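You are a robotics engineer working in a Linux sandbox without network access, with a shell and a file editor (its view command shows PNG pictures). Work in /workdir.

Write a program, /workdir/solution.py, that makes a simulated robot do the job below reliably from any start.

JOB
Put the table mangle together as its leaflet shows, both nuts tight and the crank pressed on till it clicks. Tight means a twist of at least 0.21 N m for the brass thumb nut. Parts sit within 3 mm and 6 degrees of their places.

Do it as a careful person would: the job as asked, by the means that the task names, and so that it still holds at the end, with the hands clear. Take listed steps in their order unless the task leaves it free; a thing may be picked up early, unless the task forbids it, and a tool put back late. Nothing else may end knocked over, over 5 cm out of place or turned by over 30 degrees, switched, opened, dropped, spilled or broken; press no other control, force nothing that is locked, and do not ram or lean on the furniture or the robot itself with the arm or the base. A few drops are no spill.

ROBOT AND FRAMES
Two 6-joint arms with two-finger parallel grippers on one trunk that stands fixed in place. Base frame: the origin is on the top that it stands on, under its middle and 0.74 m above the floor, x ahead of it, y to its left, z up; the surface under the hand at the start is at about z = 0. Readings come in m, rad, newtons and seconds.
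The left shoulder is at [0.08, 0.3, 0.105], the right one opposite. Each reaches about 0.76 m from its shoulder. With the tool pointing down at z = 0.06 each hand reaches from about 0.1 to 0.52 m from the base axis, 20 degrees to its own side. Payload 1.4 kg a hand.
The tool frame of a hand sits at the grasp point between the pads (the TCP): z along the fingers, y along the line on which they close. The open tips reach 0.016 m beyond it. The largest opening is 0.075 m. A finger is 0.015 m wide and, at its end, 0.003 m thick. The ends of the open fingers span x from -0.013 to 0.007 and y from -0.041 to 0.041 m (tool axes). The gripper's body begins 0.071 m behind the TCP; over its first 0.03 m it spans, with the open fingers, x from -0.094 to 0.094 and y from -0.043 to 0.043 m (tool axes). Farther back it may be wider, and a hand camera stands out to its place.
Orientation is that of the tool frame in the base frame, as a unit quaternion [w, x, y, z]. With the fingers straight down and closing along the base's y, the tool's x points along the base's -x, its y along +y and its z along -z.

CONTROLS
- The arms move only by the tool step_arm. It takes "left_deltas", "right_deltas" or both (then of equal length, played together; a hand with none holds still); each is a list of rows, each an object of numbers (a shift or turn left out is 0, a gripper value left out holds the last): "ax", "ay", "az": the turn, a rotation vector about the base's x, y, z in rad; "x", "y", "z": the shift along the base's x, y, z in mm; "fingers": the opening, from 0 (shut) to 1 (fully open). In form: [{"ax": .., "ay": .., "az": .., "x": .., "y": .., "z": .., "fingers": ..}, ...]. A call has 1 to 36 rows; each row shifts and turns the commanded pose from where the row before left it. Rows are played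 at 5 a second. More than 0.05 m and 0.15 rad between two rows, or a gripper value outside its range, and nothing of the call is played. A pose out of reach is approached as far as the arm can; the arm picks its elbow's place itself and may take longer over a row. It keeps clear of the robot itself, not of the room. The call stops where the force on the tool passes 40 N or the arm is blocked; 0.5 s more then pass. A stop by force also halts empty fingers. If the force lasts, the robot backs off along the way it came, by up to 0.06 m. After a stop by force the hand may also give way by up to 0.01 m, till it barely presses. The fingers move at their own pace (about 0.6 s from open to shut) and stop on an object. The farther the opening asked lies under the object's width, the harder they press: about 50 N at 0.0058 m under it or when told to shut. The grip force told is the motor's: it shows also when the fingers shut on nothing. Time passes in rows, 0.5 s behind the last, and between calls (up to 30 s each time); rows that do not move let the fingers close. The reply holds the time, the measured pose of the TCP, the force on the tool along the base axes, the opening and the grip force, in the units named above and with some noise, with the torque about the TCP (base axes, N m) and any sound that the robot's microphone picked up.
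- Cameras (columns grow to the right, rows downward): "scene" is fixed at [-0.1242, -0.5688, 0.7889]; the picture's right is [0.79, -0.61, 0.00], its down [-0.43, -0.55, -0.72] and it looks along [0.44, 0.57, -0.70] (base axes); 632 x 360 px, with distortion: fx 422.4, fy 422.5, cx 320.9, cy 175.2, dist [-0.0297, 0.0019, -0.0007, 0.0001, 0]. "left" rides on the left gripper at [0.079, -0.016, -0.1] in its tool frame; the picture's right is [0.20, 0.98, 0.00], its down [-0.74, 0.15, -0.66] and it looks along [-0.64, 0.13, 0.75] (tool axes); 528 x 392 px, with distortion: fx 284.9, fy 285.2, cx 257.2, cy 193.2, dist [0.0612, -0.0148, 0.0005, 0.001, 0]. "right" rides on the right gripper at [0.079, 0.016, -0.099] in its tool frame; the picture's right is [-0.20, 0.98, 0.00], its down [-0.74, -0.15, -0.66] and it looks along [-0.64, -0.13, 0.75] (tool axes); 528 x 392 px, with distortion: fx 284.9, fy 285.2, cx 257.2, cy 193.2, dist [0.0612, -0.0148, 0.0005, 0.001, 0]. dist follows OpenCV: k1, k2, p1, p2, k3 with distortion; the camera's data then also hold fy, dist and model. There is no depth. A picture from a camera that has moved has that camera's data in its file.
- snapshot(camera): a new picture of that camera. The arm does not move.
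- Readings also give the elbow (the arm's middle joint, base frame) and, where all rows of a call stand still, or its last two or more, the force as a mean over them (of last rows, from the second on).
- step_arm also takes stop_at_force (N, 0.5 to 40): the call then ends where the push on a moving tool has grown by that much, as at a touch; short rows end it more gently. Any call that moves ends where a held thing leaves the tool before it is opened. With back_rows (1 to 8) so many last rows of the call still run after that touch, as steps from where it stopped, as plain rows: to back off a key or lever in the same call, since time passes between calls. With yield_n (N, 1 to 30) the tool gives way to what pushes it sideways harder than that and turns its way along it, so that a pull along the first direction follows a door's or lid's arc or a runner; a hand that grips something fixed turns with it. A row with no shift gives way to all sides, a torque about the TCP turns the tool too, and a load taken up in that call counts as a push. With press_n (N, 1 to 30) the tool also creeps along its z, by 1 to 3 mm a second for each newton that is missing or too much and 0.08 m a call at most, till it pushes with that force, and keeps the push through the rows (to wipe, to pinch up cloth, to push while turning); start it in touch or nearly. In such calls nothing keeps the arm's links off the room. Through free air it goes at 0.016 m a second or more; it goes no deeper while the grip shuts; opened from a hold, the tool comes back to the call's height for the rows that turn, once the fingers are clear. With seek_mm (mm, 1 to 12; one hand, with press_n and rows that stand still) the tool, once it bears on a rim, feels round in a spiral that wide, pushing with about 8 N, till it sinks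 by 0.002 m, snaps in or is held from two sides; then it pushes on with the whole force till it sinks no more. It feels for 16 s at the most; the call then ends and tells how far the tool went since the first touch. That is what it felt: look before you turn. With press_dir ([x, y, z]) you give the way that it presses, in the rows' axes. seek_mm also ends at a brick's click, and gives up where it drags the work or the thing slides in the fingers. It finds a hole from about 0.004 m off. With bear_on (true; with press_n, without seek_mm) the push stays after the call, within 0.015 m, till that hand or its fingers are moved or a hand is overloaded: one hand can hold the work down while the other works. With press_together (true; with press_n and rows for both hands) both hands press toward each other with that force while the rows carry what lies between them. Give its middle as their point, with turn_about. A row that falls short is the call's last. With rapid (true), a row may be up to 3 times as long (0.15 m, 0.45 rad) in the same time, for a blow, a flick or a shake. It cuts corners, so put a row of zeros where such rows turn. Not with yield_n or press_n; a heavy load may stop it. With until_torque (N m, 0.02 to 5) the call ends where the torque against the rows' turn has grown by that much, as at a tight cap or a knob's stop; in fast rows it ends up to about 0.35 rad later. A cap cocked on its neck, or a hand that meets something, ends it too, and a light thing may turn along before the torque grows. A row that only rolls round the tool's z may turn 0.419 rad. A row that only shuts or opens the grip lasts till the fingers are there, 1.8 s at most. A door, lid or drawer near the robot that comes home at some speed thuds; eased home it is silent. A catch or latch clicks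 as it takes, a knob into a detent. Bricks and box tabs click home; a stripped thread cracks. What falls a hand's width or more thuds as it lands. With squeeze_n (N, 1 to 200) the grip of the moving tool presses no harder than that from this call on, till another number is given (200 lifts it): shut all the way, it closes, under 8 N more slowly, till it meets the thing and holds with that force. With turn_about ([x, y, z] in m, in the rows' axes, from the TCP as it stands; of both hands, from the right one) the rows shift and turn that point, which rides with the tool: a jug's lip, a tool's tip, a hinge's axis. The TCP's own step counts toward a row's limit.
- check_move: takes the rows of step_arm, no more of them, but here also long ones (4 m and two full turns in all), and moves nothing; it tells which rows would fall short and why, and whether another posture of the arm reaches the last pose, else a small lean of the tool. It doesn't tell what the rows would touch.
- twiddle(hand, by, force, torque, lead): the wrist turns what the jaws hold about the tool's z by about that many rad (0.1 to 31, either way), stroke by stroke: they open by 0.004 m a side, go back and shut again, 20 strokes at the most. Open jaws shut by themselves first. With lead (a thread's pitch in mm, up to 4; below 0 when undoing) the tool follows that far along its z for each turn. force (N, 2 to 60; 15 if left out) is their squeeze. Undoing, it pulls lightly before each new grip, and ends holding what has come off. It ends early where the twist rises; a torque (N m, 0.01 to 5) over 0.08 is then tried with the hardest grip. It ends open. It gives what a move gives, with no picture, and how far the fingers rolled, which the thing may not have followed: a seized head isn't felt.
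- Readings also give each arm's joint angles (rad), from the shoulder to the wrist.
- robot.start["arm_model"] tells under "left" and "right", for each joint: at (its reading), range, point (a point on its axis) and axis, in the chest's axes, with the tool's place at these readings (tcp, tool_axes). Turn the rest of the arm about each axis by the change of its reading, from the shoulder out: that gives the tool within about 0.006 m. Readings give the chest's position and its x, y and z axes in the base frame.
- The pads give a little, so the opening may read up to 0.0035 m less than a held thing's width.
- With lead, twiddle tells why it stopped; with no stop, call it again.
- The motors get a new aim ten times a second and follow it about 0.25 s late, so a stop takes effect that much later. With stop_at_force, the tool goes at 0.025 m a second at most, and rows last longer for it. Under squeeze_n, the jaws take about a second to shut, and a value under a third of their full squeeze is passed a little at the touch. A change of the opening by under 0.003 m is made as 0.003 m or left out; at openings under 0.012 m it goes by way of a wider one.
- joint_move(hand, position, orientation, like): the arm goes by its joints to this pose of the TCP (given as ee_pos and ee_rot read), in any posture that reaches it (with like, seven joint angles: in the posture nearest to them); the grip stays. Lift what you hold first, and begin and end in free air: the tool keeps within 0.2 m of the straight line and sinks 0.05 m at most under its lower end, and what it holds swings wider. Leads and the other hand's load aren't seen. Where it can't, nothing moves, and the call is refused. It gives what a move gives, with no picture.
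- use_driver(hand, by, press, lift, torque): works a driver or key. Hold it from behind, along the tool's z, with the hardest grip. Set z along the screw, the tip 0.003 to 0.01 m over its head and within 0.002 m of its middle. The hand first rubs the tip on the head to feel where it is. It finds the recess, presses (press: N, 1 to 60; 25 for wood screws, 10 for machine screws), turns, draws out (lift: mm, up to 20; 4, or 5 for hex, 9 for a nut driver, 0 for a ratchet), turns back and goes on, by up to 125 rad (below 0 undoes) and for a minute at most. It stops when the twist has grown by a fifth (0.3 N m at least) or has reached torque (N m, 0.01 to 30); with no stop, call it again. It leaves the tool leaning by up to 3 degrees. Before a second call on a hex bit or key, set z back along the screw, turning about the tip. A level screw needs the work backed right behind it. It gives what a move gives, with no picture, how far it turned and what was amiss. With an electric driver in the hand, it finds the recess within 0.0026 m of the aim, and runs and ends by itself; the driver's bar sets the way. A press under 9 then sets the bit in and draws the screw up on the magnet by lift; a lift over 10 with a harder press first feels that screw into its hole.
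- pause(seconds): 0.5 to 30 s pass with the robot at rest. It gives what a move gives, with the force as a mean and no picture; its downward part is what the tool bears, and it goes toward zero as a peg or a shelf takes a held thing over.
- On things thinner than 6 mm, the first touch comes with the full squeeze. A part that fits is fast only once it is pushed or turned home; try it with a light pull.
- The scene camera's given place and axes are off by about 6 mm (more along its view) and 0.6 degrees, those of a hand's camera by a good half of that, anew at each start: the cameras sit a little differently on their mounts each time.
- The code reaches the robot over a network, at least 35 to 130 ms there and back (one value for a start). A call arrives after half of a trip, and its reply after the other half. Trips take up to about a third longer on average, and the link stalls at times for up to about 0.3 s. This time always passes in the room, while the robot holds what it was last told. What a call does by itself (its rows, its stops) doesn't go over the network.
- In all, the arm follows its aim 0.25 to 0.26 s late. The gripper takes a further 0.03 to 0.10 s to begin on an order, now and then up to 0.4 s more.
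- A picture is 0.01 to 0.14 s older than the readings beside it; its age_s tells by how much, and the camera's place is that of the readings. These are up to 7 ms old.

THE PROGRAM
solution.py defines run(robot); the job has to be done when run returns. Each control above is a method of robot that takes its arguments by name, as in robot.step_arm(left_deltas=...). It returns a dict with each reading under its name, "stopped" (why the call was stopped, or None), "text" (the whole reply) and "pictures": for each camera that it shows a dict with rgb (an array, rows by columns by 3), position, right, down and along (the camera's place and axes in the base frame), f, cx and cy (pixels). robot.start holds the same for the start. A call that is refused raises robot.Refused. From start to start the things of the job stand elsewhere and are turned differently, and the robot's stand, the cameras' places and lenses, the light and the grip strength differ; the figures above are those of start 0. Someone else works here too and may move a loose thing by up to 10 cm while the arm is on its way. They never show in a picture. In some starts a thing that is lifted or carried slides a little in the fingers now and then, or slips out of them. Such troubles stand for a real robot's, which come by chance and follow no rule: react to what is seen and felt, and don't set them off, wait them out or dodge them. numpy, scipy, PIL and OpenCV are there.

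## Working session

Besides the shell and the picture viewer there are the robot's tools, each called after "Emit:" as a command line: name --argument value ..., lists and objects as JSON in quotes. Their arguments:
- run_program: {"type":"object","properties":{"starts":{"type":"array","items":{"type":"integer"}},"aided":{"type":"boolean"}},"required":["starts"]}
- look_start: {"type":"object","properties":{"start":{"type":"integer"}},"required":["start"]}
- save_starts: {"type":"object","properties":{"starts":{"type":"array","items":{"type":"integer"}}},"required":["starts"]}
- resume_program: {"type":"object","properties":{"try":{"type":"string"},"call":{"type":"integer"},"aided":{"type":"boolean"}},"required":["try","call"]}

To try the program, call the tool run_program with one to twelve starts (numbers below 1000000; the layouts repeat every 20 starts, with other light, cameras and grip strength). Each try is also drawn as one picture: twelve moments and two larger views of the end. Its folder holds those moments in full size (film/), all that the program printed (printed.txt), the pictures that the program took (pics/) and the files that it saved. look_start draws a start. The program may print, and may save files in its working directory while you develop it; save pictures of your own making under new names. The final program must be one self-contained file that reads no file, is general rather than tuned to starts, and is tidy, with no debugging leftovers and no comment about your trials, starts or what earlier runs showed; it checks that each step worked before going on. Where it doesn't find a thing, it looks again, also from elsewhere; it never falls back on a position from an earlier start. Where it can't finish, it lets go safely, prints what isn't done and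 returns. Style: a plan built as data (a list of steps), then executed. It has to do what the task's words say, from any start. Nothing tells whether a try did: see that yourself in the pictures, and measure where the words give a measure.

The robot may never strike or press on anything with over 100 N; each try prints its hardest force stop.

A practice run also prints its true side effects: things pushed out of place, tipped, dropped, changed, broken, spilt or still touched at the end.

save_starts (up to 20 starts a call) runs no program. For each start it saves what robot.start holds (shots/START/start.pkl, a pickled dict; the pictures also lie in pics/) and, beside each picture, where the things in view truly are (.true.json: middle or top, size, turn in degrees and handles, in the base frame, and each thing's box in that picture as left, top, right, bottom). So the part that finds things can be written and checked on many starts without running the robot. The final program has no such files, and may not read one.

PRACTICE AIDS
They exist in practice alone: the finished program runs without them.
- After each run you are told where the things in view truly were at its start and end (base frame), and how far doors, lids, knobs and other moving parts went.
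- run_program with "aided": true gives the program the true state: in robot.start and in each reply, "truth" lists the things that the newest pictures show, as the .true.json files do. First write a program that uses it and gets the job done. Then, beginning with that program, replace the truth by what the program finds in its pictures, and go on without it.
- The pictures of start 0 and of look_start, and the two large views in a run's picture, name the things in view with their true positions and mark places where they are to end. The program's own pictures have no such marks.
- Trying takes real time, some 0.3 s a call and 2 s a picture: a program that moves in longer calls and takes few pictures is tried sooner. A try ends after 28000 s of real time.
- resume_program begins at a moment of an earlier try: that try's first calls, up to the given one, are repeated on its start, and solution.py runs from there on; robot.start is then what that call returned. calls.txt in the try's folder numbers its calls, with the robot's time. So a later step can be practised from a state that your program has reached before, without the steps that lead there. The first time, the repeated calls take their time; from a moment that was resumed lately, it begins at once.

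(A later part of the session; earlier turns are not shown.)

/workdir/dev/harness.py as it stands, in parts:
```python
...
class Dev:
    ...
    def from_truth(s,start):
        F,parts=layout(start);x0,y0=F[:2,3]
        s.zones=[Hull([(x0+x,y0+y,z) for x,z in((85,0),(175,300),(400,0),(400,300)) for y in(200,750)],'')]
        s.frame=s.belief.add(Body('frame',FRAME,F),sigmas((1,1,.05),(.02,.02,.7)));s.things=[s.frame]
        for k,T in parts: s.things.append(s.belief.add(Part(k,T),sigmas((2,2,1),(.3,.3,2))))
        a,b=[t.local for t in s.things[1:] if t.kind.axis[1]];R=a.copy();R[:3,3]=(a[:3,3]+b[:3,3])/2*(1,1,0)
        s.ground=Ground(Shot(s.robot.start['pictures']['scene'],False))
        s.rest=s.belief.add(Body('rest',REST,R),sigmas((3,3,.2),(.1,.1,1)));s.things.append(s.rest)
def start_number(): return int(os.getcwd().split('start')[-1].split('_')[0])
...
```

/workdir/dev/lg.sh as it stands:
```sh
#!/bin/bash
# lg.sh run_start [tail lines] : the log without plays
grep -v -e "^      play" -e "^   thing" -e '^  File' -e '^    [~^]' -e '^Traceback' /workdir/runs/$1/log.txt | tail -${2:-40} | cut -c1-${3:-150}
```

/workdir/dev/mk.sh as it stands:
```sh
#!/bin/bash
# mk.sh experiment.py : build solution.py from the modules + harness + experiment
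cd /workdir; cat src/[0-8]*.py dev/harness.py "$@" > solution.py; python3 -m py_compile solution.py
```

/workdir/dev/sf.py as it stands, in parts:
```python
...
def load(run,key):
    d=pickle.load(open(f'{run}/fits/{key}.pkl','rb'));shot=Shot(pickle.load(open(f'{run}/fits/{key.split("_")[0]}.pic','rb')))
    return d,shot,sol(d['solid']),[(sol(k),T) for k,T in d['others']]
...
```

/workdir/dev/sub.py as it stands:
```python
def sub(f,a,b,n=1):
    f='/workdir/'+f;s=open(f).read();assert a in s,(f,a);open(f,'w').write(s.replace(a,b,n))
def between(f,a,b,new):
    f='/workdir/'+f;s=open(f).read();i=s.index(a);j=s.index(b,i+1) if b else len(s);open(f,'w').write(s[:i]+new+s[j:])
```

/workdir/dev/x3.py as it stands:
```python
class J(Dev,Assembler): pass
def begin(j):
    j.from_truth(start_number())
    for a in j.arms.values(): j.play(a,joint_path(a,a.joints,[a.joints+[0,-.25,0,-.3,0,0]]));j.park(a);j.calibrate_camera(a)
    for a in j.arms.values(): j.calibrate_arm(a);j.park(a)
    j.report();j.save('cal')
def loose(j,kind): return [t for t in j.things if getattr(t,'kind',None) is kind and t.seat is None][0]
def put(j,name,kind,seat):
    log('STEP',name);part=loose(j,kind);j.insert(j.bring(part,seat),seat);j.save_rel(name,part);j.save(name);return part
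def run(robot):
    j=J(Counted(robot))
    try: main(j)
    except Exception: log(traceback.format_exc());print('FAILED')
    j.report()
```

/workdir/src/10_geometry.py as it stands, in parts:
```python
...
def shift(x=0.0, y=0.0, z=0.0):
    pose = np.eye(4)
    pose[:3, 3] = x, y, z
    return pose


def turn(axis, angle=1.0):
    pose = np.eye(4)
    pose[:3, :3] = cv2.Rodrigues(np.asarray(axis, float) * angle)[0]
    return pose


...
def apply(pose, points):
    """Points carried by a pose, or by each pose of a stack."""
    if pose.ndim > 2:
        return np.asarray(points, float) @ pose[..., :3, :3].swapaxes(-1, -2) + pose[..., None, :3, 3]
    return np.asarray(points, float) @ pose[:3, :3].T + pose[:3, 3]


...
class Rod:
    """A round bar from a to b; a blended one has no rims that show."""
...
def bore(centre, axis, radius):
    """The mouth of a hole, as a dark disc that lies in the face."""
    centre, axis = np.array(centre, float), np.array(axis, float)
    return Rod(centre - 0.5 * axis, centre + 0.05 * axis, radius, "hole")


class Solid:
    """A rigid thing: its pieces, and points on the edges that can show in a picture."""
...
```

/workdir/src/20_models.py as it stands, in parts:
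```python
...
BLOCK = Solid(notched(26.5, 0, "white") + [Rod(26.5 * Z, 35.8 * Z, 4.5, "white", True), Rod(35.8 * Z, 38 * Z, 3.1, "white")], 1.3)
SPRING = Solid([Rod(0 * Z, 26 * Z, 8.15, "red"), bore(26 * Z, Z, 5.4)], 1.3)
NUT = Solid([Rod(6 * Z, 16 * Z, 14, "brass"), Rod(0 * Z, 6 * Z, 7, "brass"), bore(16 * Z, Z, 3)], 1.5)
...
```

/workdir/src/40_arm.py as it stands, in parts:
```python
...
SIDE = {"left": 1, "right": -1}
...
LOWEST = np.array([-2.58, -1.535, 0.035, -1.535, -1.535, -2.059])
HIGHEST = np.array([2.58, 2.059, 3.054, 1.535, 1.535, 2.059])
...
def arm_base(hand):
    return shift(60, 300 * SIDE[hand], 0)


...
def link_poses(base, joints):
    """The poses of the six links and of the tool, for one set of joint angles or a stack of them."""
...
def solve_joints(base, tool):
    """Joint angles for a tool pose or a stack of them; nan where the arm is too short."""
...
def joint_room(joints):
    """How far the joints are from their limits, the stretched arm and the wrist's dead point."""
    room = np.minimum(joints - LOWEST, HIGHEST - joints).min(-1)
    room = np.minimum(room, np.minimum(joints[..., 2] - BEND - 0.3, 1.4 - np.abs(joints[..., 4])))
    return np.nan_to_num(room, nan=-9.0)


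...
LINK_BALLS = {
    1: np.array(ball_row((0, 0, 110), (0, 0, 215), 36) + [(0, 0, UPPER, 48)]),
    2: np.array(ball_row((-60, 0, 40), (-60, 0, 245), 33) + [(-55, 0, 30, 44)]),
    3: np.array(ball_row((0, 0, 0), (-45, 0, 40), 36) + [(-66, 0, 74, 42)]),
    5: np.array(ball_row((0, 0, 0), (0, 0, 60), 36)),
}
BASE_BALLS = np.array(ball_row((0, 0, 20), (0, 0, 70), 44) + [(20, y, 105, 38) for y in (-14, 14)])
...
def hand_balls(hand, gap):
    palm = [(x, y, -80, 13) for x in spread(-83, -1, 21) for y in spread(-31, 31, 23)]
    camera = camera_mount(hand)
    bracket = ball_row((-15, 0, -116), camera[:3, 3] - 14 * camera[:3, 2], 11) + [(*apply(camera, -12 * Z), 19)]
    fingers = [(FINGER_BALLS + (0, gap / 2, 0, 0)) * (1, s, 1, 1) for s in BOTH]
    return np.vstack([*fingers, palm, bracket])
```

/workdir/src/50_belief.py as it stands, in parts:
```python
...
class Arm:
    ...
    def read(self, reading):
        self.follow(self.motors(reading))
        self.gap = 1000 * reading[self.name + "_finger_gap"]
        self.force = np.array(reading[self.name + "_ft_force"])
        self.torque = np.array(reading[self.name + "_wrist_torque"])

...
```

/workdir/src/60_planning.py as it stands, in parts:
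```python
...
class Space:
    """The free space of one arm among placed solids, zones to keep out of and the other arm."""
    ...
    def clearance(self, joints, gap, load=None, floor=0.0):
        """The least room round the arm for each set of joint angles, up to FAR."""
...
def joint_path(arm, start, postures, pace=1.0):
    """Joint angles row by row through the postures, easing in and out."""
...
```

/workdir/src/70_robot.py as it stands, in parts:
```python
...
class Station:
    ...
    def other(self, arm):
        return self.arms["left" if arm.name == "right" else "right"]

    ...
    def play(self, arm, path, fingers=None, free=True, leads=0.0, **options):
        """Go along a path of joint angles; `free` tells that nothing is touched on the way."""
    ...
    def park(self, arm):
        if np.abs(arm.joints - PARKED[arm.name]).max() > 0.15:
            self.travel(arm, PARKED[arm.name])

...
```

```bash
cd /workdir && grep -e "STEP" -e "PLAN" -e " k[0-9]* z" -e "stroke" -e SAYS -e CHECK -e "REL [^i]" runs/017_start2/log.txt | cut -c1-200 | sed -e 's/ W 0.00//' | tail -95; tail -22 runs/017_start2/log.txt | grep -v "^   thing" | cut -c1-200
```

```text
  PLAN 0.7 L [] w44 pick 15/0.64 seat 33/0.49
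  REL wood wooden roller [ 0.1  0.5 58.7] [ -0.2 149.8   0.7]
CHECKPOINT wood call 178 t 283
STEP rub
  PLAN 0.7 L [] w44 pick 15/0.58 seat 33/0.49
  REL rub rubber roller [  0.5  -0.5 102.1] [ -0. 150.  -0.]
CHECKPOINT rub call 218 t 344
STEP pR
  PLAN 0.7 R [] w15 pick 22/0.69 seat 23/0.22
  REL pR pressure block [  -0.4 -124.   101.8] [  -1.7    0.5 -179.9]
CHECKPOINT pR call 254 t 390
STEP pL
  PLAN 1.3 RL [(120, -90, 0)] w15 pick 0/0.43 seat 23/0.26
  PLAN 0.7 L [] w15 pick 22/0.75 seat 23/0.26
  REL pL pressure block [ -0.5 124.3 101. ] [ -1.2  -1.1 179.4]
CHECKPOINT pL call 314 t 475
STEP sR
  PLAN 0.7 R [] w16 pick 22/0.85 seat 23/0.29
  REL sR spring [   0.4 -123.5  126.6] [-0.5  1.6 15. ]
CHECKPOINT sR call 349 t 522
STEP sL
  PLAN 1.3 RL [(251, -13, 6)] w16 pick 0/0.41 seat 23/0.33
  PLAN 0.7 L [] w16 pick 22/0.86 seat 23/0.33
  REL sL spring [ -0.6 124.  121.7] [ -1.6   1.4 165. ]
CHECKPOINT sL call 399 t 609
STEP beam
  PLAN 1.2 L [] w60 pick 40/0.38 seat 40/0.19
  REL beam top beam [ -0.3   0.8 155. ] [   0.2    0.  -179.7]
CHECKPOINT beam call 437 t 664
STEP nR
  PLAN 0.7 R [] w28 pick 30/0.90 seat 30/0.37
  REL nR nut [  22.2 -124.   171.4] [  -2.     0.2 -150.1]
CHECKPOINT nR call 471 t 706
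STEP nL
  PLAN 0.8 R [] w28 pick 45/0.58 seat 45/0.19
  REL nL nut [-22.5 124.4 171. ] [  -1.9    0.3 -135.1]
CHECKPOINT nL call 505 t 750
stroke right -265.0 135.0 [-6.9  0.  18. ] [  0. 120.   0.]
  #514 t772 k0 z 171.3 sq 12/8 gap 27.2 twist [-0.01  0.09  0.07  0.1 ] right off [ 0.4  0.2 -0.1] [ 0.  -0.   0.1] F [-0.8 -4.7  0.8] gap 26.8
  #522 t787 k1 z 170.9 sq 12/13 gap 27.4 twist [-0.03  0.13  0.13  0.11] right off [ 1.1 -0.1 -0.7] [ 0.4 -0.3  0.4] F [-2.5 -7.3  0.7] gap 27.6
  #532 t804 k2 z 170.6 sq 12/15 gap 26.6 twist [-0.05  0.14  0.11  0.12] right off [ 1.3 -0.3  2. ] [-0.  -0.3  0.2] F [-0.9 -5.5  0.9] gap 26.6
  #542 t821 k3 z 170.2 sq 12/13 gap 27.4 twist [0.02 0.1  0.12 0.11] right off [ 1.1 -0.4  0.8] [ 0.4 -0.2  0. ] F [-4.4 -5.8 -1.1] gap 27.4
  #549 t835 k4 z 169.9 sq 12/8 gap 26.8 twist [0.01 0.11 0.1  0.1 ] right off [ 1.  -0.6  0.8] [ 0.7 -0.2  0.5] F [-0.9 -4.4 -0.2] gap 26.8
  #557 t850 k5 z 169.6 sq 12/13 gap 27.4 twist [-0.02  0.11  0.1   0.07] right off [ 1.5 -0.9  0.4] [0.4 0.1 0.4] F [-2.3 -6.   0.5] gap 27.4
  #565 t865 k6 z 169.2 sq 12/8 gap 26.8 twist [-0.    0.13  0.11  0.09] right off [ 1.1 -0.2  1.1] [ 0.4 -0.3  0.3] F [-2.1 -5.6  0.3] gap 26.8
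  #575 t881 k7 z 168.7 sq 12/13 gap 27.4 twist [-0.01  0.09  0.1   0.13] right off [ 1.  -0.9  0.6] [ 0.3 -0.   0.6] F [-0.7 -4.2 -0.3] gap 27.4
  #583 t896 k8 z 168.4 sq 12/8 gap 26.8 twist [0.05 0.11 0.11 0.07] right off [ 1.2 -0.1  1. ] [ 0.  -0.1  0.2] F [-1.7 -6.4  0.5] gap 26.8
  #593 t912 k9 z 168.1 sq 12/12 gap 27.4 twist [-0.01  0.04  0.09  0.1 ] right off [ 0.6 -0.1  1.8] [ 0.3 -0.2  0.5] F [-1.7 -4.2  0.2] gap 27.4
  #603 t929 k10 z 167.8 sq 12/8 gap 27.0 twist [-0.04  0.11  0.05  0.12] right off [ 1.2 -0.8  0.4] [0.3 0.3 0.1] F [-3.3 -5.7  0.5] gap 26.8
  #611 t944 k11 z 167.3 sq 12/13 gap 27.4 twist [-0.06  0.08  0.1   0.12] right off [ 1.  -0.2  1.2] [0.4 0.3 0.4] F [-0.8 -3.9  0.4] gap 27.2
  #621 t960 k12 z 166.9 sq 12/8 gap 26.8 twist [-0.01  0.07  0.1   0.1 ] right off [0.7 0.1 0.4] [0.2 0.4 0.5] F [-1.5 -4.9  0.5] gap 26.8
  #631 t976 k13 z 166.6 sq 12/13 gap 27.4 twist [-0.04  0.12  0.11  0.11] right off [ 1.2 -0.3  1.3] [0.3 0.2 0.5] F [-1.5 -4.8  0.5] gap 27.2
  #641 t993 k14 z 166.1 sq 12/9 gap 27.0 twist [0.01 0.14 0.13 0.04] right off [ 1.2 -0.6  1.4] [0.3 0.1 0.2] F [2.1 1.  1.3] gap 26.8
  #651 t1010 k15 z 165.6 sq 12/12 gap 27.4 twist [-0.04  0.08  0.07  0.09] right off [ 1.3 -0.6  0.9] [0.3 0.5 0.4] F [-2.2 -4.1  0.2] gap 27.2
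  #659 t1024 k16 z 165.1 sq 12/9 gap 27.0 twist [0.01 0.15 0.12 0.11] right off [ 2.1 -0.5  1.2] [0.1 0.4 0.3] F [-0.9 -4.6  0.6] gap 27.2
CHECKPOINT down-1 call 661 t 1030
  #672 t1043 k17 z 165.0 sq 12/12 gap 27.4 twist [-0.09  0.25  0.17  0.14  0.06  0.2   0.17  0.05  0.11] right off [ 1.9 -0.4  1.2] [ 0.4 -0.2  0.5] F [-0.9 -4.7 -0.3] gap 27.0
  #685 t1061 k18 z 165.0 sq 12/12 gap 27.2 twist [-0.05  0.19  0.13  0.17  0.07  0.24  0.13  0.12  0.12] right off [ 1.9 -0.4  1.3] [0.2 0.1 0.5] F [-0.9 -5.4 -0.7] gap 27.0
  #700 t1082 k19 z 164.9 sq 20/17 gap 27.2 twist [-0.06  0.11  0.13  0.15  0.21  0.36  0.19  0.2  -0.04] right off [ 1.7 -0.4  1.8] [0.2 0.3 0.1] F [2.7 3.7 3.4] gap 26.8
  REL tight nut [  22.3 -124.1  164.9] [  -0.4   -0.3 -150.1]
CHECKPOINT tR call 703 t 1090
stroke left -315.0 140.0 [-6.1  0.  19.1] [  0. 130.   0.]
  #712 t1110 k0 z 170.6 sq 12/12 gap 27.4 twist [-0.02  0.1   0.13  0.08] left off [-0.3 -1.  -1.1] [ 0.2 -0.2 -0. ] F [-4.7 -2.8 -0.8] gap 27.4
  #720 t1125 k1 z 170.0 sq 12/9 gap 27.2 twist [-0.04  0.12  0.16  0.04] left off [-0.2  0.3 -1.2] [0.4 0.1 0.2] F [-4.5 -1.  -3.5] gap 26.8
  #730 t1141 k2 z 169.7 sq 12/13 gap 27.2 twist [-0.03  0.08  0.15  0.02] left off [-0.6 -0.5  0.5] [ 0.3 -0.5  0.3] F [ 2.3 -0.1  0.8] gap 27.2
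  #739 t1157 k3 z 169.2 sq 12/10 gap 27.4 twist [0.04 0.1  0.11 0.14] left off [-0.4  0.1 -1.5] [0.7 0.1 0.2] F [-4.3 -2.1 -3.9] gap 27.4
  #747 t1172 k4 z 168.9 sq 12/15 gap 26.8 twist [0.06 0.1  0.14 0.07] left off [-0.2  0.1  0.9] [ 0.4 -0.1  0.2] F [-4.2  0.1  0.5] gap 26.8
  #757 t1188 k5 z 168.5 sq 12/13 gap 27.2 twist [-0.04  0.1   0.09  0.1 ] left off [-0.4 -0.7  1.7] [ 0.3 -0.1  0.3] F [-6.1 -1.3  0.6] gap 27.2
  #766 t1205 k6 z 168.0 sq 12/9 gap 27.2 twist [ 0.   -0.03  0.11  0.04] left off [ 0.1 -0.5  1.7] [ 0.4 -0.4  0.1] F [-2.6 -1.3  0.3] gap 26.6
  #774 t1220 k7 z 167.8 sq 12/13 gap 27.2 twist [0.04 0.07 0.12 0.04] left off [0.1 0.2 0.1] [ 0.8 -0.3  0.3] F [-1.9  1.6  1.1] gap 27.2
  #784 t1236 k8 z 167.3 sq 12/11 gap 27.4 twist [0.01 0.11 0.11 0.08] left off [-0.3  0.1 -0.5] [ 0.9 -0.   0.5] F [-5.2  1.4 -0.4] gap 27.4
  #792 t1251 k9 z 166.9 sq 12/16 gap 26.8 twist [0.01 0.1  0.11 0.11] left off [ 0.3  0.9 -0.9] [1.1 0.1 0.5] F [-6.3 -1.   0.3] gap 26.8
  #801 t1268 k10 z 166.6 sq 12/13 gap 27.2 twist [0.05 0.11 0.14 0.08] left off [-0.1  0.8  0.4] [ 0.9 -0.2  0.5] F [-4.5 -1.3 -0.1] gap 27.2
  #811 t1284 k11 z 166.2 sq 12/10 gap 27.2 twist [-0.02  0.07  0.12  0.06] left off [-0.2 -1.6  1.3] [ 0.5 -0.1  0.4] F [-3.9 -1.4 -0.5] gap 26.8
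  #820 t1299 k12 z 165.9 sq 12/13 gap 27.2 twist [-0.02  0.08  0.12  0.09] left off [-0.1  0.8  1.3] [ 0.9 -0.2  0.6] F [-3.5 -1.1 -0.7] gap 27.2
  #829 t1315 k13 z 165.5 sq 12/10 gap 27.2 twist [0.01 0.08 0.08 0.09] left off [0.3 1.  0.3] [ 1.1 -0.1  0.6] F [-5.7 -1.2  0.2] gap 27.2
  #837 t1331 k14 z 165.3 sq 12/9 gap 27.0 twist [-0.    0.11  0.17  0.07] left off [0.2 1.2 0.6] [ 1.1 -0.1  0.4] F [-3.9 -0.4 -0.4] gap 26.8
  #846 t1346 k15 z 164.7 sq 12/12 gap 27.4 twist [-0.07  0.11  0.16  0.18] left off [ 0.  -1.   0.7] [0.9 0.3 0.4] F [-4.4 -0.7  0.2] gap 27.2
CHECKPOINT down1 call 848 t 1352
  #861 t1367 k16 z 164.5 sq 12/12 gap 27.4 twist [-0.01  0.19  0.13  0.15  0.14  0.19  0.19  0.13  0.02] left off [-0.6 -2.   2.3] [ 0.1 -0.1  0.3] F [3.2 0.1 1.1] gap 27.2
  #874 t1386 k17 z 164.4 sq 12/12 gap 27.4 twist [0.04 0.21 0.15 0.09 0.14 0.26 0.09 0.18 0.13] left off [-0.3 -1.9  0.4] [0.8 0.1 0.5] F [-4.6 -0.9 -0.1] gap 27.2
  #888 t1405 k18 z 164.4 sq 20/16 gap 27.2 twist [-0.05  0.1   0.25  0.19  0.17  0.35  0.16  0.16  0.17] left off [ 0.  -1.4  1.1] [ 0.6 -0.1  0.5] F [-5.2 -1.4 -0.7] gap 26.6
  #903 t1425 k19 z 164.3 sq 30/31 gap 26.8 twist [ 0.05  0.09  0.28 -0.01  0.34  0.13  0.2   0.52  0.13] left off [-0.7 -0.7  1.8] [ 0.7 -0.1  1.1] F [-5.  -0.8  0.1] gap 26.8
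  #917 t1444 k20 z 164.4 sq 200/52 gap 26.2 twist [0.08 0.51 0.04 0.39 0.46 0.32 0.44 0.23 0.56] left off [-0.7  0.5  1.6] [1.1 0.4 1.5] F [-7.1 -0.5  0.1] gap 26.6
  REL tight nut [-23.1 123.5 164.4] [  -3.9   -1.8 -135.1]
CHECKPOINT tL call 920 t 1452
STEP fF
  PLAN 0.7 L [] w12 pick 10/0.62 seat 10/0.20
  REL fF feed board [-52.5   0.1  66.6] [   1.5   -0.1 -180. ]
CHECKPOINT fF call 956 t 1504
STEP fB
  PLAN 1.4 R [] w12 pick 50/0.21 seat 50/0.36
  REL fB feed board [51.4 -0.6 65.6] [ 0.1 -0.8 -0.1]
CHECKPOINT fB call 1013 t 1586
  PLAN 1.3 R [] w8 pick 15/0.60 seat 75/0.49
  File "solution.py", line 1552, in pick
    raise Trouble(f"the {part.name} is not where it was")
<run_path>.Trouble: the crank is not where it was

   arm left [-0.44  0.93  0.34  2.41 -0.57  2.59] [13.6  2.  -2.4] [ 0.1 -1.1 -0.2] mount [ 0.7  1.2 -0.7] [-0.1 -0.2 -0.3]
   arm right [-0.07  0.52 -0.    1.25  0.53  2.55] [ 6.2  0.2 -0.8] [-0.2 -0.7 -0. ] mount [ 1.3 -1.7 -1. ] [-0.1  0.1  0.3]
```

```bash
cd /workdir; for s in 5 7; do echo == $s; dev/lg.sh 017_start$s 22 190 | grep -v "^    [a-z]"; done; echo == 2; dev/lg.sh 017_start2 22 190 | grep "^    #"; cat dev/sf.py
```

```text
== 5
   #88 t162 SAYS ["right hand out of reach, approached as far as the arm can: row 1 (row 1: the arm would meet the robot's body; short by 0.005 m and 0.017 rad)"]
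   #89 t163 SAYS ["right hand out of reach, approached as far as the arm can: row 1 (row 1: the arm would meet the robot's body; short by 0.008 m and 0.017 rad)"]
   #90 t163 SAYS ["right hand out of reach, approached as far as the arm can: row 1 (row 1: the arm would meet the robot's body; short by 0.008 m and 0.017 rad)"]
   #91 t164 SAYS ["right hand out of reach, approached as far as the arm can: row 1 (row 1: the arm would meet the robot's body; short by 0.008 m and 0.017 rad)"]
TROUBLE bL the fingers did not close on the bearing as they should
         ~~~~^^^
    ('sR',SPRINGS,spring_seat(-1)),('sL',SPRINGS,spring_seat(1)),('beam',BEAMS,BEAM_SEAT)]: attempt(j,name,lambda:put(j,name,kind,seat))
                                                                                            ~~~~~~~^^^^^^^^^^^^^^^^^^^^^^^^^^^^^^^^^^^^^
                ~^^
    ('sR',SPRINGS,spring_seat(-1)),('sL',SPRINGS,spring_seat(1)),('beam',BEAMS,BEAM_SEAT)]: attempt(j,name,lambda:put(j,name,kind,seat))
                                                                                                                  ~~~^^^^^^^^^^^^^^^^^^
                                                 ~~~~~~~^^^^^^^^^^^
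<run_path>.Trouble: the fingers did not close on the bearing as they should

   arm left [0.01 0.05 0.36 4.06 1.   0.71] [16.   6.3 -2.3] [ 0.2 -0.2  0. ] mount [-1.7 -0.3 -0.5] [-0.1 -0.  -0.1]
   arm right [ 0.05  0.71  0.05 -3.74 -0.26  3.94] [-14.9  -5.4   4.9] [-0.2 -0.7  0. ] mount [ 1.7 -0.6  3.3] [-0.2  0.3  0. ]
== 7
  PLAN 1.4 RL [(150, 0, 0)] w15 pick 0/0.28 seat 30/0.26
   #42 t100 SAYS ["right hand out of reach, approached as far as the arm can: row 28 (row 28: the arm would meet the robot's body; short by 0.011 m and 0.07 rad)"]
   #43 t101 SAYS ["right hand out of reach, approached as far as the arm can: row 1 (row 1: the arm would meet the robot's body; short by 0.005 m and 0.035 rad)"]
   #44 t102 SAYS ["right hand out of reach, approached as far as the arm can: row 1 (row 1: the arm would meet the robot's body; short by 0.004 m and 0.035 rad)"]
TROUBLE bR the arm did not get where it was sent
         ~~~~^^^
    ('sR',SPRINGS,spring_seat(-1)),('sL',SPRINGS,spring_seat(1)),('beam',BEAMS,BEAM_SEAT)]: attempt(j,name,lambda:put(j,name,kind,seat))
                                                                                            ~~~~~~~^^^^^^^^^^^^^^^^^^^^^^^^^^^^^^^^^^^^^
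                ~^^
    ('sR',SPRINGS,spring_seat(-1)),('sL',SPRINGS,spring_seat(1)),('beam',BEAMS,BEAM_SEAT)]: attempt(j,name,lambda:put(j,name,kind,seat))
                                                                                                                  ~~~^^^^^^^^^^^^^^^^^^
                                                 ~~~~~~~^^^^^^^^^^^
<run_path>.Trouble: the arm did not get where it was sent

   arm left [ 0.18 -0.26 -0.5   0.18  0.65 -0.08] [-2.7  2.1 -3.5] [ 0.3 -0.1  0.1] mount [2.  0.5 2.8] [0.  0.1 0.1]
   arm right [ 0.04  0.41  0.27 -2.67  0.09 -3.15] [-10.    0.8   5.6] [-0.2 -0.1  0. ] mount [-1.1  3.5  5.8] [0.2 0.1 0.3]
== 2
    #1008 r frame sup 0.31 n 159 fit [-0.5  0.6  0.1] [0.3 0.2 0.2] d 187
    #1008 r feed board sup 0.27 n 143 fit [ 0.2 -0.6 -0.4] [ 0.4  0.5 -0. ] d 161
    #1009 l frame sup 0.73 n 281 fit [-0.   0.1 -0. ] [-0.   0.1 -0. ] d 420
    #1009 l feed board sup 0.71 n 291 fit [ 0.5 -1.5 -4.8] [-0.6 -0.5 -0.1] d 353
    #1012 r frame sup 0.47 n 132 fit [ 0.7 -0.1  1.1] [ 0.1 -0.2 -0. ] d 202
    #1012 r feed board sup 0.52 n 148 fit [-0.7 -0.5 -1.1] [ 0.1 -0.6 -0.2] d 169
    #1013 l frame sup 0.73 n 353 fit [0.1 0.2 0.1] [-0.   0.1 -0. ] d 420
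    #1013 l feed board sup 0.82 n 319 fit [-0.1 -1.  -0.2] [ 0.  -0.7  0.2] d 361
# sf.py run cols scale half n_name ... : show fits, cropped round the body
exec(open('/workdir/dev/lib.py').read())
def sol(k): return globals()[k] if isinstance(k,str) else fingers_solid(round(k,1))
def load(run,key):
    d=pickle.load(open(f'{run}/fits/{key}.pkl','rb'));shot=Shot(pickle.load(open(f'{run}/fits/{key.split("_")[0]}.pic','rb')))
    return d,shot,sol(d['solid']),[(sol(k),T) for k,T in d['others']]
if __name__=='__main__':
  run=glob.glob('/workdir/runs/'+sys.argv[1]+'*')[0];cols,sc,half=int(sys.argv[2]),float(sys.argv[3]),int(sys.argv[4]);ims=[]
  for key in sys.argv[5:]:
    plain=key.endswith('-');key=key.rstrip('-')
    key=key if '_' in key else [f.split('/')[-1][:-4] for f in sorted(glob.glob(f'{run}/fits/{key}_*.pkl'),key=lambda f:'frame' in f)][0]
    d,shot,so,others=load(run,key);e=visible_edges(shot,so,d['pose'],others,3000)
    c=np.clip(shot.size-shot.project(apply(d['pose'],so.corners.mean(0))),half,shot.size-half) if half else None
    im=draw(shot,[] if plain else [e],sc,None if c is None else (*(c-half),*(c+half)))
    cv2.putText(im,'%s %.2f'%(key,d['sup']),(3,14),0,.5,(255,255,255));ims.append(im)
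  tile(ims,cols)
```

```bash
cd /workdir && awk '/STEP sL/,0' runs/017_start8/log.txt | grep -v -e "^      play" -e "frame sup" | cut -c1-150 | head -60
```

```text
STEP sL
  PLAN 0.8 L [] w16 pick 45/0.38 seat 45/0.86
    #334 l spring sup 0.52 n 126 fit [-2.3 -2.8  1.2] [ 0.6 -0.2 -0.1] d 155
    #336 l spring sup 0.43 n 119 fit [ 1.4 -1.   0. ] [1.4 1.8 0. ] d 145
    #338 l spring sup 0.53 n 111 fit [ 6.9 -8.2 -0.9] [3.  2.5 0. ] d 139
    #346 l spring sup 0.49 n 71 fit [-10.7  -1.1   1.4] [ 1.2 -2.4  0. ] d 139
    #349 l spring sup 0.72 n 64 fit [-9.5 -1.1 -2.1] [ 0.6 -1.3  0. ] d 140
    #351 l spring sup 0.57 n 39 fit [-9.  -1.1 -0.5] [ 0.5 -0.6  0. ] d 142
    #356 l spring sup 0.55 n 40 fit [-8.7 -1.2 -0.5] [ 0.5 -0.2  0. ] d 143
    #357 r spring sup 0.17 n 111 fit [-4.1 -0.6 -0.2] [ 0.9 -1.2  0. ] d 214
    #359 l spring sup 0.51 n 38 fit [-9.3 -1.1 -0.4] [ 0.6 -0.2  0. ] d 143
    #360 r spring sup 0.11 n 95 fit [ 0.7 -0.3 -0. ] [ 0.5  0.1 -0. ] d 216
  #362 t563 above left off [-0.4 -0.1 -0.4] [ 0.1 -0.   0.1] F [-0.8  0.6 -1. ] gap 15.9 W 0.21
  #363 t564 work left off [ 2.9 -0.2  4. ] [-0.  -0.8  0.2] F [0.  0.4 1.4] gap 15.9 W 0.21
  #364 t568 work left off [ 3.1 -0.5  4.1] [ 0.1 -1.1 -0. ] F [0.6 0.8 0.8] gap 15.9 W 0.21
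    #366 l spring sup 0.55 n 38 fit [-8.  -1.  -0.4] [ 0.2 -0.2  0. ] d 144
    #367 r spring sup 0.15 n 117 fit [-4.6  1.9  0.8] [-0.8  0.7  0. ] d 214
    #369 l spring sup 0.58 n 36 fit [-7.3 -0.9 -0.5] [ 0.5 -0.1  0. ] d 145
    #370 r spring sup 0.20 n 118 fit [-3.9  2.3  0.8] [-0.3  0.4  0. ] d 215
  #374 t574 above left off [1.3 0.5 0.4] [ 0.2 -0.2  0.4] F [ 0.3  1.3 -2.2] gap 15.9 W 0.20
  #375 t576 work left off [1.8 0.8 3.6] [ 0.1 -1.   0.3] F [ 2.6 -2.4  2.7] gap 15.9 W 0.20
  #376 t580 work left off [3.2 0.2 3.8] [ 0.  -1.1 -0.1] F [ 0.8 -0.6  0.8] gap 15.9 W 0.20
    #378 l spring sup 0.52 n 38 fit [-6.8 -0.8 -0.5] [ 0.5 -0.   0. ] d 146
    #379 r spring sup 0.18 n 118 fit [-4.7  4.9  1.9] [-0.9  1.1  0. ] d 213
    #381 l spring sup 0.53 n 35 fit [-5.9 -0.8 -0.4] [ 0.6 -0.1  0. ] d 147
    #382 r spring sup 0.13 n 115 fit [-0.8 -0.5 -0.1] [-0.1  0.6  0. ] d 214
  #386 t586 above left off [ 2.6 -0.8  1.8] [-0.2 -0.7 -0.1] F [ 2.3 -1.4  1. ] gap 15.9 W 0.20
  #387 t588 work left off [ 3.1 -0.3  3.5] [-0.2 -1.1  0.1] F [ 0.7 -1.1  1.8] gap 15.9 W 0.20
  #388 t592 work left off [3.4 0.8 3.5] [ 0.2 -1.1  0.5] F [-0.3  0.8  0.4] gap 15.9 W 0.20
    #390 l spring sup 0.47 n 39 fit [-3.5 -0.5 -0.1] [0.8 0.2 0. ] d 147
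    #391 r spring sup 0.20 n 117 fit [-3.6  3.7  1.4] [-1.1  1.4  0. ] d 215
    #393 l spring sup 0.48 n 34 fit [-6.  -0.8 -0.2] [ 0.3 -0.1  0. ] d 148
    #394 r spring sup 0.19 n 112 fit [-2.2  2.5  0.8] [-0.6  1.3  0. ] d 215
  #398 t598 above left off [3.5 2.  2.9] [ 0.3 -1.   0.6] F [ 1.3  0.4 -1.5] gap 15.9 W 0.19
  #399 t600 work left off [ 3.9 -0.2  4. ] [-0.2 -1.5  0.2] F [ 2.6 -0.5  1.7] gap 15.9 W 0.19
  #400 t604 work left off [ 3.8 -0.1  3.6] [-0.  -1.2  0. ] F [2.7 0.7 1.8] gap 15.9 W 0.19
    #402 l spring sup 0.63 n 47 fit [-0.7 -0.3  0.1] [1.  0.2 0. ] d 149
    #403 r spring sup 0.16 n 116 fit [-1.1  0.4  0.2] [-1.1  2.3  0. ] d 210
    #405 l spring sup 0.61 n 46 fit [-1.1 -0.3 -0.2] [ 0.8 -0.1  0. ] d 148
    #406 r spring sup 0.14 n 118 fit [-1.   1.2  0.5] [-0.7  1.6  0. ] d 211
  #410 t610 above left off [ 3.7 -2.7  2.9] [-0.7 -1.2 -0.3] F [ 4.7 -1.2  0.9] gap 15.9 W 0.19
  #411 t612 work left off [ 4.5 -1.4  5.9] [-0.6 -1.7 -0.2] F [ 2.  -0.5  2.9] gap 15.9 W 0.19
  #412 t616 work left off [ 4.8 -0.5  3.6] [-0.4 -1.5  0.2] F [ 2.3 -0.5  0.5] gap 15.9 W 0.19
    #414 l spring sup 0.55 n 41 fit [-1.6 -0.4 -0.1] [ 0.4 -0.   0. ] d 148
    #415 r spring sup 0.14 n 117 fit [ 0.6 -2.5 -1. ] [-0.1  1.   0. ] d 212
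    #417 l spring sup 0.53 n 39 fit [-0.7 -0.3  0. ] [0.5 0.1 0. ] d 148
    #418 r spring sup 0.16 n 118 fit [-0.6 -0.3  0.1] [0.2 0.7 0. ] d 213
  #422 t622 above left off [ 2.1 -1.   1.7] [-0.3 -0.8 -0.1] F [1.6 0.1 0.2] gap 15.9 W 0.19
  #423 t624 work left off [ 2.6 -0.7  3.4] [-0.2 -0.9 -0.1] F [-0.5  0.1  2.4] gap 15.9 W 0.19
  #424 t628 work left off [2.5 0.  3.6] [-0.2 -0.9  0.2] F [ 3.  -0.6  2.4] gap 15.9 W 0.19
    #426 l spring sup 0.63 n 45 fit [-2.9 -0.5 -0.6] [ 1.2 -0.1  0. ] d 148
    #427 r spring sup 0.18 n 118 fit [-2.3  3.   1.3] [-1.   1.9  0. ] d 212
    #429 l spring sup 0.64 n 43 fit [-2.3 -0.4 -0.1] [1.2 0.1 0. ] d 149
    #430 r spring sup 0.14 n 118 fit [-0.9  1.   0.5] [-0.2  1.4  0. ] d 212
  #434 t634 above left off [ 4.1 -2.6  2.9] [-0.6 -1.1 -0.2] F [ 2.1 -1.2  0.1] gap 15.9 W 0.19
  #435 t636 work left off [ 5.1 -1.3  3.8] [-0.6 -1.7 -0. ] F [ 4.4 -1.6  1.6] gap 15.9 W 0.19
  #436 t640 work left off [ 5.  -0.7  3.1] [-0.4 -1.4  0.1] F [ 5.3 -0.7  1.5] gap 15.9 W 0.19
    #438 l spring sup 0.52 n 38 fit [-4.5 -0.5  0.1] [1.2 0.2 0. ] d 149
    #439 r spring sup 0.18 n 118 fit [ 0.3 -1.1 -0.4] [-0.5  1.8 -0. ] d 214
    #441 l spring sup 0.55 n 36 fit [-4.7 -0.5 -0.4] [ 0.  -0.2  0. ] d 149
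```

```bash
cd /workdir && export OMP_NUM_THREADS=1; python3 dev/sf.py 017_start8 4 2 70 334 336 338 338- 346 346- 357 357-
```

```text
(no output)
```

View /workdir/v/a.png

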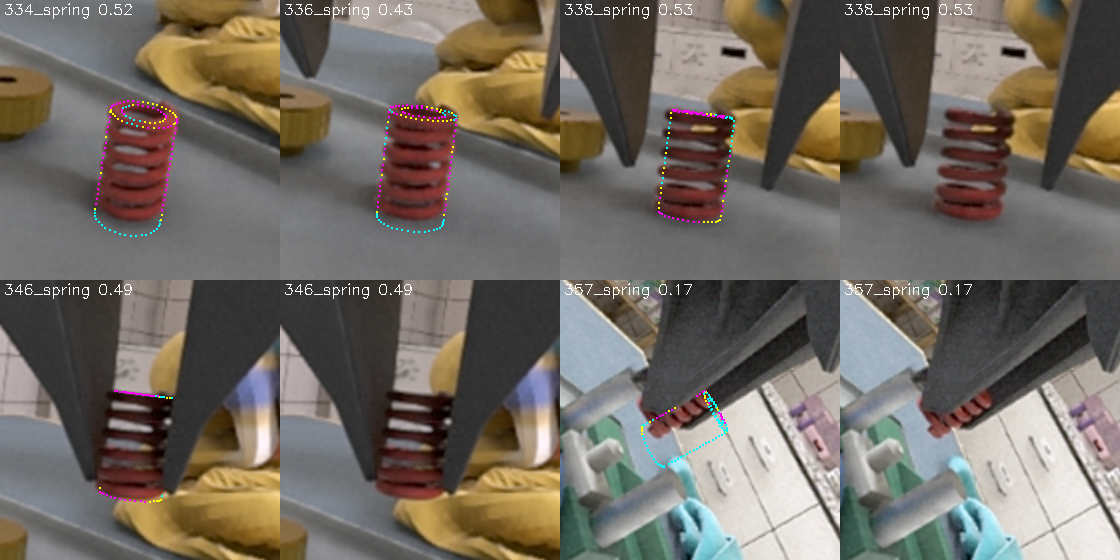

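```bash
cd /workdir && export OMP_NUM_THREADS=1; ls runs/017_start2/fits | grep spring | tr '\n' ' '; echo; ls runs/017_start8/fits | grep spring | head -16 | tr '\n' ' '; python3 dev/sf.py 017_start8 4 4 38 338- 334- $(ls runs/017_start8/fits | grep spring | head -4 | sed 's/_.*/-/') 346- 357-
```

```text
319_spring.pkl 321_spring.pkl 323_spring.pkl 328_spring.pkl 330_spring.pkl 332_spring.pkl 335_spring.pkl 336_spring.pkl 338_spring.pkl 339_spring.pkl 344_spring.pkl 345_spring.pkl 348_spring.pkl 349_spring.pkl 352_spring.pkl 354_spring.pkl 356_spring.pkl 360_spring.pkl 362_spring.pkl 368_spring.pkl 371_spring.pkl 373_spring.pkl 375_spring.pkl 379_spring.pkl 381_spring.pkl 383_spring.pkl 386_spring.pkl 387_spring.pkl 389_spring.pkl 390_spring.pkl 394_spring.pkl 395_spring.pkl 398_spring.pkl 399_spring.pkl 
298_spring.pkl 300_spring.pkl 302_spring.pkl 307_spring.pkl 309_spring.pkl 311_spring.pkl 314_spring.pkl 315_spring.pkl 317_spring.pkl 318_spring.pkl 326_spring.pkl 327_spring.pkl 330_spring.pkl 331_spring.pkl 334_spring.pkl 336_spring.pkl 
```

View /workdir/v/a.png

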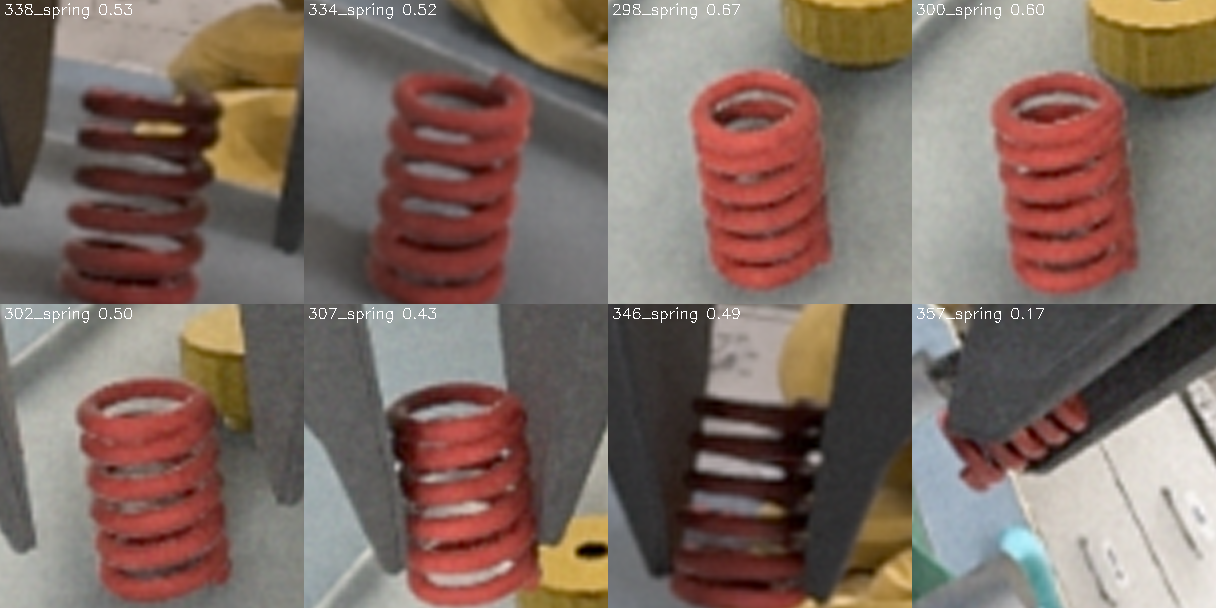

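```bash
cd /workdir && python3 - <<'EOF'
exec(open('/workdir/dev/sub.py').read())
sub('src/20_models.py','SPRING = Solid([Rod(0 * Z, 26 * Z, 8.15, "red"), bore(26 * Z, Z, 5.4)], 1.3)','SPRING = Solid([Rod(0.3 * Z, 25.7 * Z, 7.85, "red"), bore(25.7 * Z, Z, 5.5)], 1.3)')
EOF
cat > dev/x7.py <<'EOF'
def main(j):
    j.from_truth(start_number());hand=['right','left'][start_number()%2];arm=j.arms[hand];base=arm_base(hand)
    for a in j.arms.values(): j.play(a,joint_path(a,a.joints,[a.joints+[0,-.25,0,-.3,0,0]]))
    j.park(j.other(arm))
    rng=np.random.default_rng(start_number());out=[];sp=Space(arm,[],[],j.other(arm),j.other(arm).joints)
    def row(a,b): return dict(zip(('x','y','z','ax','ay','az'),map(float,[*(b-a)[:3,3],*Rotation.from_matrix(b[:3,:3]@a[:3,:3].T).as_rotvec()])))
    while len(out)<500:
        r,b=rng.uniform(60,220),rng.uniform(-2.2,2.2)
        T=base@shift(r*math.cos(b),r*math.sin(b),rng.uniform(10,90))@turn(Z,rng.uniform(0,6.3))@turn(Y,math.pi+rng.uniform(0,1.1))@turn(Z,rng.uniform(0,6.3))
        q=solve_joints(base,T)
        if joint_room(q)<.06: continue
        c=sp.clearance(q,40,floor=-100)[0]
        if c<-12 or (c>39 and rng.random()<.8): continue
        q0=solve_joints(base,arm.aim);mid=np.array([q[0],.3,1.2,.9,q[4],q[5]]);mid2=q+[0,0,.35,-.35,0,0];mid2=np.clip(mid2,LOWEST+.05,HIGHEST-.05)
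        way=[arm.aim]+[link_poses(base,x)[-1] for x in [*np.linspace(q0,mid,5)[1:],*np.linspace(mid,mid2,4)[1:],*np.linspace(mid2,q,4)[1:]]]
        try: t=j.robot.robot.check_move(**{hand+'_deltas':[row(a,b) for a,b in zip(way,way[1:])]})['text']
        except j.robot.Refused as e: t='REFUSED '+str(e)
        out.append((hand,q,c,t))
    pickle.dump(out,open('cm.pkl','wb'))
EOF
dev/mk.sh dev/x3.py dev/x7.py
```

```text
(no output)
```

Emit:
run_program --starts '[2,1]'

```text
start 2: the program ran to its end; ended at 47 s after 504 calls; force stops 0; side effects: none; picture: runs/018_start2/film.png
truly, at the start (base frame, m): mangle frame middle [0.434, 0.007, 0.091], turned -91.0 degrees; bronze bearing middle [0.238, -0.443, 0.012], turned 8.0 degrees; pressure block middle [0.319, -0.255, 0.023], turned -94.0 degrees; coil spring middle [0.373, -0.259, 0.017], turned -94.0 degrees; bronze bearing middle [0.256, -0.323, 0.016], turned -94.0 degrees; pressure block middle [0.314, -0.327, 0.023], turned -94.0 degrees; coil spring middle [0.368, -0.33, 0.017], turned -94.0 degrees; wooden roller middle [0.214, -0.017, 0.032], turned 6.0 degrees; rubber roller middle [0.291, -0.02, 0.032], turned 6.0 degrees; feed board middle [0.317, 0.31, 0.015], turned 5.0 degrees; feed board middle [0.325, 0.23, 0.015], turned 5.0 degrees; top beam middle [0.309, 0.401, 0.02], turned 5.0 degrees; brass thumb nut middle [0.425, -0.262, 0.012], turned -94.0 degrees; brass thumb nut middle [0.42, -0.334, 0.012], turned -94.0 degrees; mangle crank middle [0.49, -0.302, 0.015], turned -5.0 degrees; small parts tray middle [0.381, -0.295, 0.006], turned -94.0 degrees
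truly, at the end (base frame, m): mangle frame middle [0.434, 0.007, 0.091], turned -91.0 degrees; bronze bearing middle [0.238, -0.443, 0.012], turned 8.0 degrees; pressure block middle [0.319, -0.255, 0.023], turned -94.0 degrees; coil spring middle [0.373, -0.259, 0.017], turned -94.0 degrees; bronze bearing middle [0.256, -0.323, 0.016], turned -94.0 degrees; pressure block middle [0.314, -0.327, 0.023], turned -94.0 degrees; coil spring middle [0.368, -0.33, 0.017], turned -94.0 degrees; wooden roller middle [0.214, -0.017, 0.032], turned 6.0 degrees; rubber roller middle [0.291, -0.02, 0.032], turned 6.0 degrees; feed board middle [0.317, 0.31, 0.015], turned 5.0 degrees; feed board middle [0.325, 0.23, 0.015], turned 5.0 degrees; top beam middle [0.309, 0.401, 0.02], turned 5.0 degrees; brass thumb nut middle [0.425, -0.262, 0.012], turned -94.0 degrees; brass thumb nut middle [0.42, -0.334, 0.012], turned -94.0 degrees; mangle crank middle [0.49, -0.302, 0.015], turned -5.0 degrees; small parts tray middle [0.381, -0.295, 0.006], turned -94.0 degrees

start 1: the program ran to its end; ended at 37 s after 505 calls; force stops 0; side effects: none; picture: runs/018_start1/film.png
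truly, at the start (base frame, m): mangle frame middle [0.453, -0.021, 0.091], turned -90.0 degrees; bronze bearing middle [0.248, -0.354, 0.016], turned -90.0 degrees; pressure block middle [0.306, -0.354, 0.023], turned -90.0 degrees; coil spring middle [0.36, -0.354, 0.017], turned -90.0 degrees; bronze bearing middle [0.223, -0.489, 0.012], turned -123.0 degrees; pressure block middle [0.306, -0.426, 0.023], turned -90.0 degrees; coil spring middle [0.36, -0.426, 0.017], turned -90.0 degrees; wooden roller middle [0.219, -0.065, 0.032], turned 14.0 degrees; rubber roller middle [0.295, -0.057, 0.032], turned 14.0 degrees; feed board middle [0.362, 0.282, 0.015], turned -3.0 degrees; feed board middle [0.357, 0.202, 0.015], turned -3.0 degrees; top beam middle [0.367, 0.373, 0.02], turned -3.0 degrees; brass thumb nut middle [0.412, -0.354, 0.012], turned -90.0 degrees; brass thumb nut middle [0.412, -0.426, 0.012], turned -90.0 degrees; mangle crank middle [0.48, -0.39, 0.015], turned -1.0 degrees; long parts tray middle [0.362, 0.292, 0.006], turned -93.0 degrees
truly, at the end (base frame, m): mangle frame middle [0.453, -0.021, 0.091], turned -90.0 degrees; bronze bearing middle [0.248, -0.354, 0.016], turned -90.0 degrees; pressure block middle [0.306, -0.354, 0.023], turned -90.0 degrees; coil spring middle [0.36, -0.354, 0.017], turned -90.0 degrees; bronze bearing middle [0.223, -0.489, 0.012], turned -123.0 degrees; pressure block middle [0.306, -0.426, 0.023], turned -90.0 degrees; coil spring middle [0.36, -0.426, 0.017], turned -90.0 degrees; wooden roller middle [0.219, -0.065, 0.032], turned 14.0 degrees; rubber roller middle [0.295, -0.057, 0.032], turned 14.0 degrees; feed board middle [0.362, 0.282, 0.015], turned -3.0 degrees; feed board middle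 [0.357, 0.202, 0.015], turned -3.0 degrees; top beam middle [0.367, 0.373, 0.02], turned -3.0 degrees; brass thumb nut middle [0.412, -0.354, 0.012], turned -90.0 degrees; brass thumb nut middle [0.412, -0.426, 0.012], turned -90.0 degrees; mangle crank middle [0.48, -0.39, 0.015], turned -1.0 degrees; mangle leaflet middle [0.635, 0.36, 0.133], turned -90.0 degrees
```

```bash
cd /workdir && export OMP_NUM_THREADS=1; python3 - <<'EOF'
import pickle,re,collections
D=pickle.load(open('runs/018_start2/cm.pkl','rb'))+pickle.load(open('runs/018_start1/cm.pkl','rb'))
for d in D[:8]: print(round(d[2],1),d[3][:420])
print(collections.Counter(re.sub(r'[0-9.]+','#',m) for d in D for m in re.findall(r'the arm would [a-z \']+|joint \d at its end|REFUSED.*',d[3])))
EOF
```

```text
15.5 right hand would fall short: row 7, 8, 9, 10 (row 7: the arm would meet the robot's body; short by 0.074 m and 0.175 rad; no clear posture reaches the last pose from here)
20.9 right hand would fall short: row 7, 8, 9, 10 (row 7: the arm would meet the robot's body; short by 0.1 m and 0.262 rad; no clear posture reaches the last pose from here; it does with the tool turned by [0.14, -0.035, 0.209] rad about the base axes)
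11.8 right hand would fall short: row 3, 4, 5, 6, 7, 8, 9, 10 (row 3: the arm would meet the other arm; short by 0.109 m and 0.367 rad; no clear posture reaches the last pose from here)
23.5 right hand would fall short: row 7, 8, 9 (row 7: the arm would meet the robot's body; short by 0.043 m and 0.052 rad; another posture of the arm reaches the last pose)
-1.6 every row is in reach
23.5 right hand would fall short: row 7, 8, 9 (row 7: the arm would meet the robot's body; short by 0.073 m and 0.192 rad; another posture of the arm reaches the last pose)
1.3 right hand would fall short: row 4, 5, 6, 7, 8, 9, 10 (row 4: the arm would meet the other arm; short by 0.171 m and 0.576 rad; no clear posture reaches the last pose from here)
40.0 every row is in reach
Counter({"the arm would meet the robot's body": 741, 'the arm would meet the other arm': 119})
```

```bash
cd /workdir && export OMP_NUM_THREADS=1; cat > dev/cm.py <<'EOF'
exec(open('/workdir/dev/lib.py').read());import re
D=pickle.load(open('runs/018_start2/cm.pkl','rb'))+pickle.load(open('runs/018_start1/cm.pkl','rb'))
rows=[]
for hand,q,c,t in D:
    last=bool(re.search(r'10 \(',t));no='no clear posture' in t
    P=link_poses(np.eye(4),q);hb=hand_balls(hand,75)
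    G={'hand':(apply(P[-1],hb[:,:3]),hb[:,3])}
    for k in (2,3,5): G[k]=(apply(P[k],LINK_BALLS[k][:,:3]),LINK_BALLS[k][:,3])
    B=arm_base(hand)
    pole=min((np.hypot(*apply(B,c_)[:,:2].T)-r).min() for c_,r in G.values())
    base=min((cdist(c_,BASE_BALLS[:,:3])-r[:,None]-BASE_BALLS[:,3]).min() for k,(c_,r) in G.items() if k!=2)
    up=apply(P[1],LINK_BALLS[1][:,:3]);upper=min((cdist(c_,up)-r[:,None]-LINK_BALLS[1][:,3]).min() for k,(c_,r) in G.items() if k!=2)
    rows.append((last,no,'every' in t,pole,base,upper,np.hypot(*P[-1][:2,3]),P[-1][2,3],q[0]*SIDE[hand],c))
R=np.array(rows,float)
if __name__=='__main__':
  print(R[:,:3].sum(0),len(R))
  import matplotlib;matplotlib.use('Agg');import matplotlib.pyplot as plt
  f,ax=plt.subplots(1,3,figsize=(15,5));col=np.where(R[:,1]>0,'r',np.where(R[:,0]>0,'y','g'))
  for a,(i,k) in zip(ax,[(4,3),(4,5),(6,7)]): a.scatter(R[:,i],R[:,k],c=col,s=8);a.set_xlabel(i);a.set_ylabel(k)
  plt.tight_layout();plt.savefig('v/a.png',dpi=80)
EOF
python3 dev/cm.py
```

```text
[634. 501. 140.] 1000Traceback (most recent call last):
  File "/workdir/dev/cm.py", line 17, in <module>
    import matplotlib;matplotlib.use('Agg');import matplotlib.pyplot as plt
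    ^^^^^^^^^^^^^^^^^
ModuleNotFoundError: No module named 'matplotlib'
```

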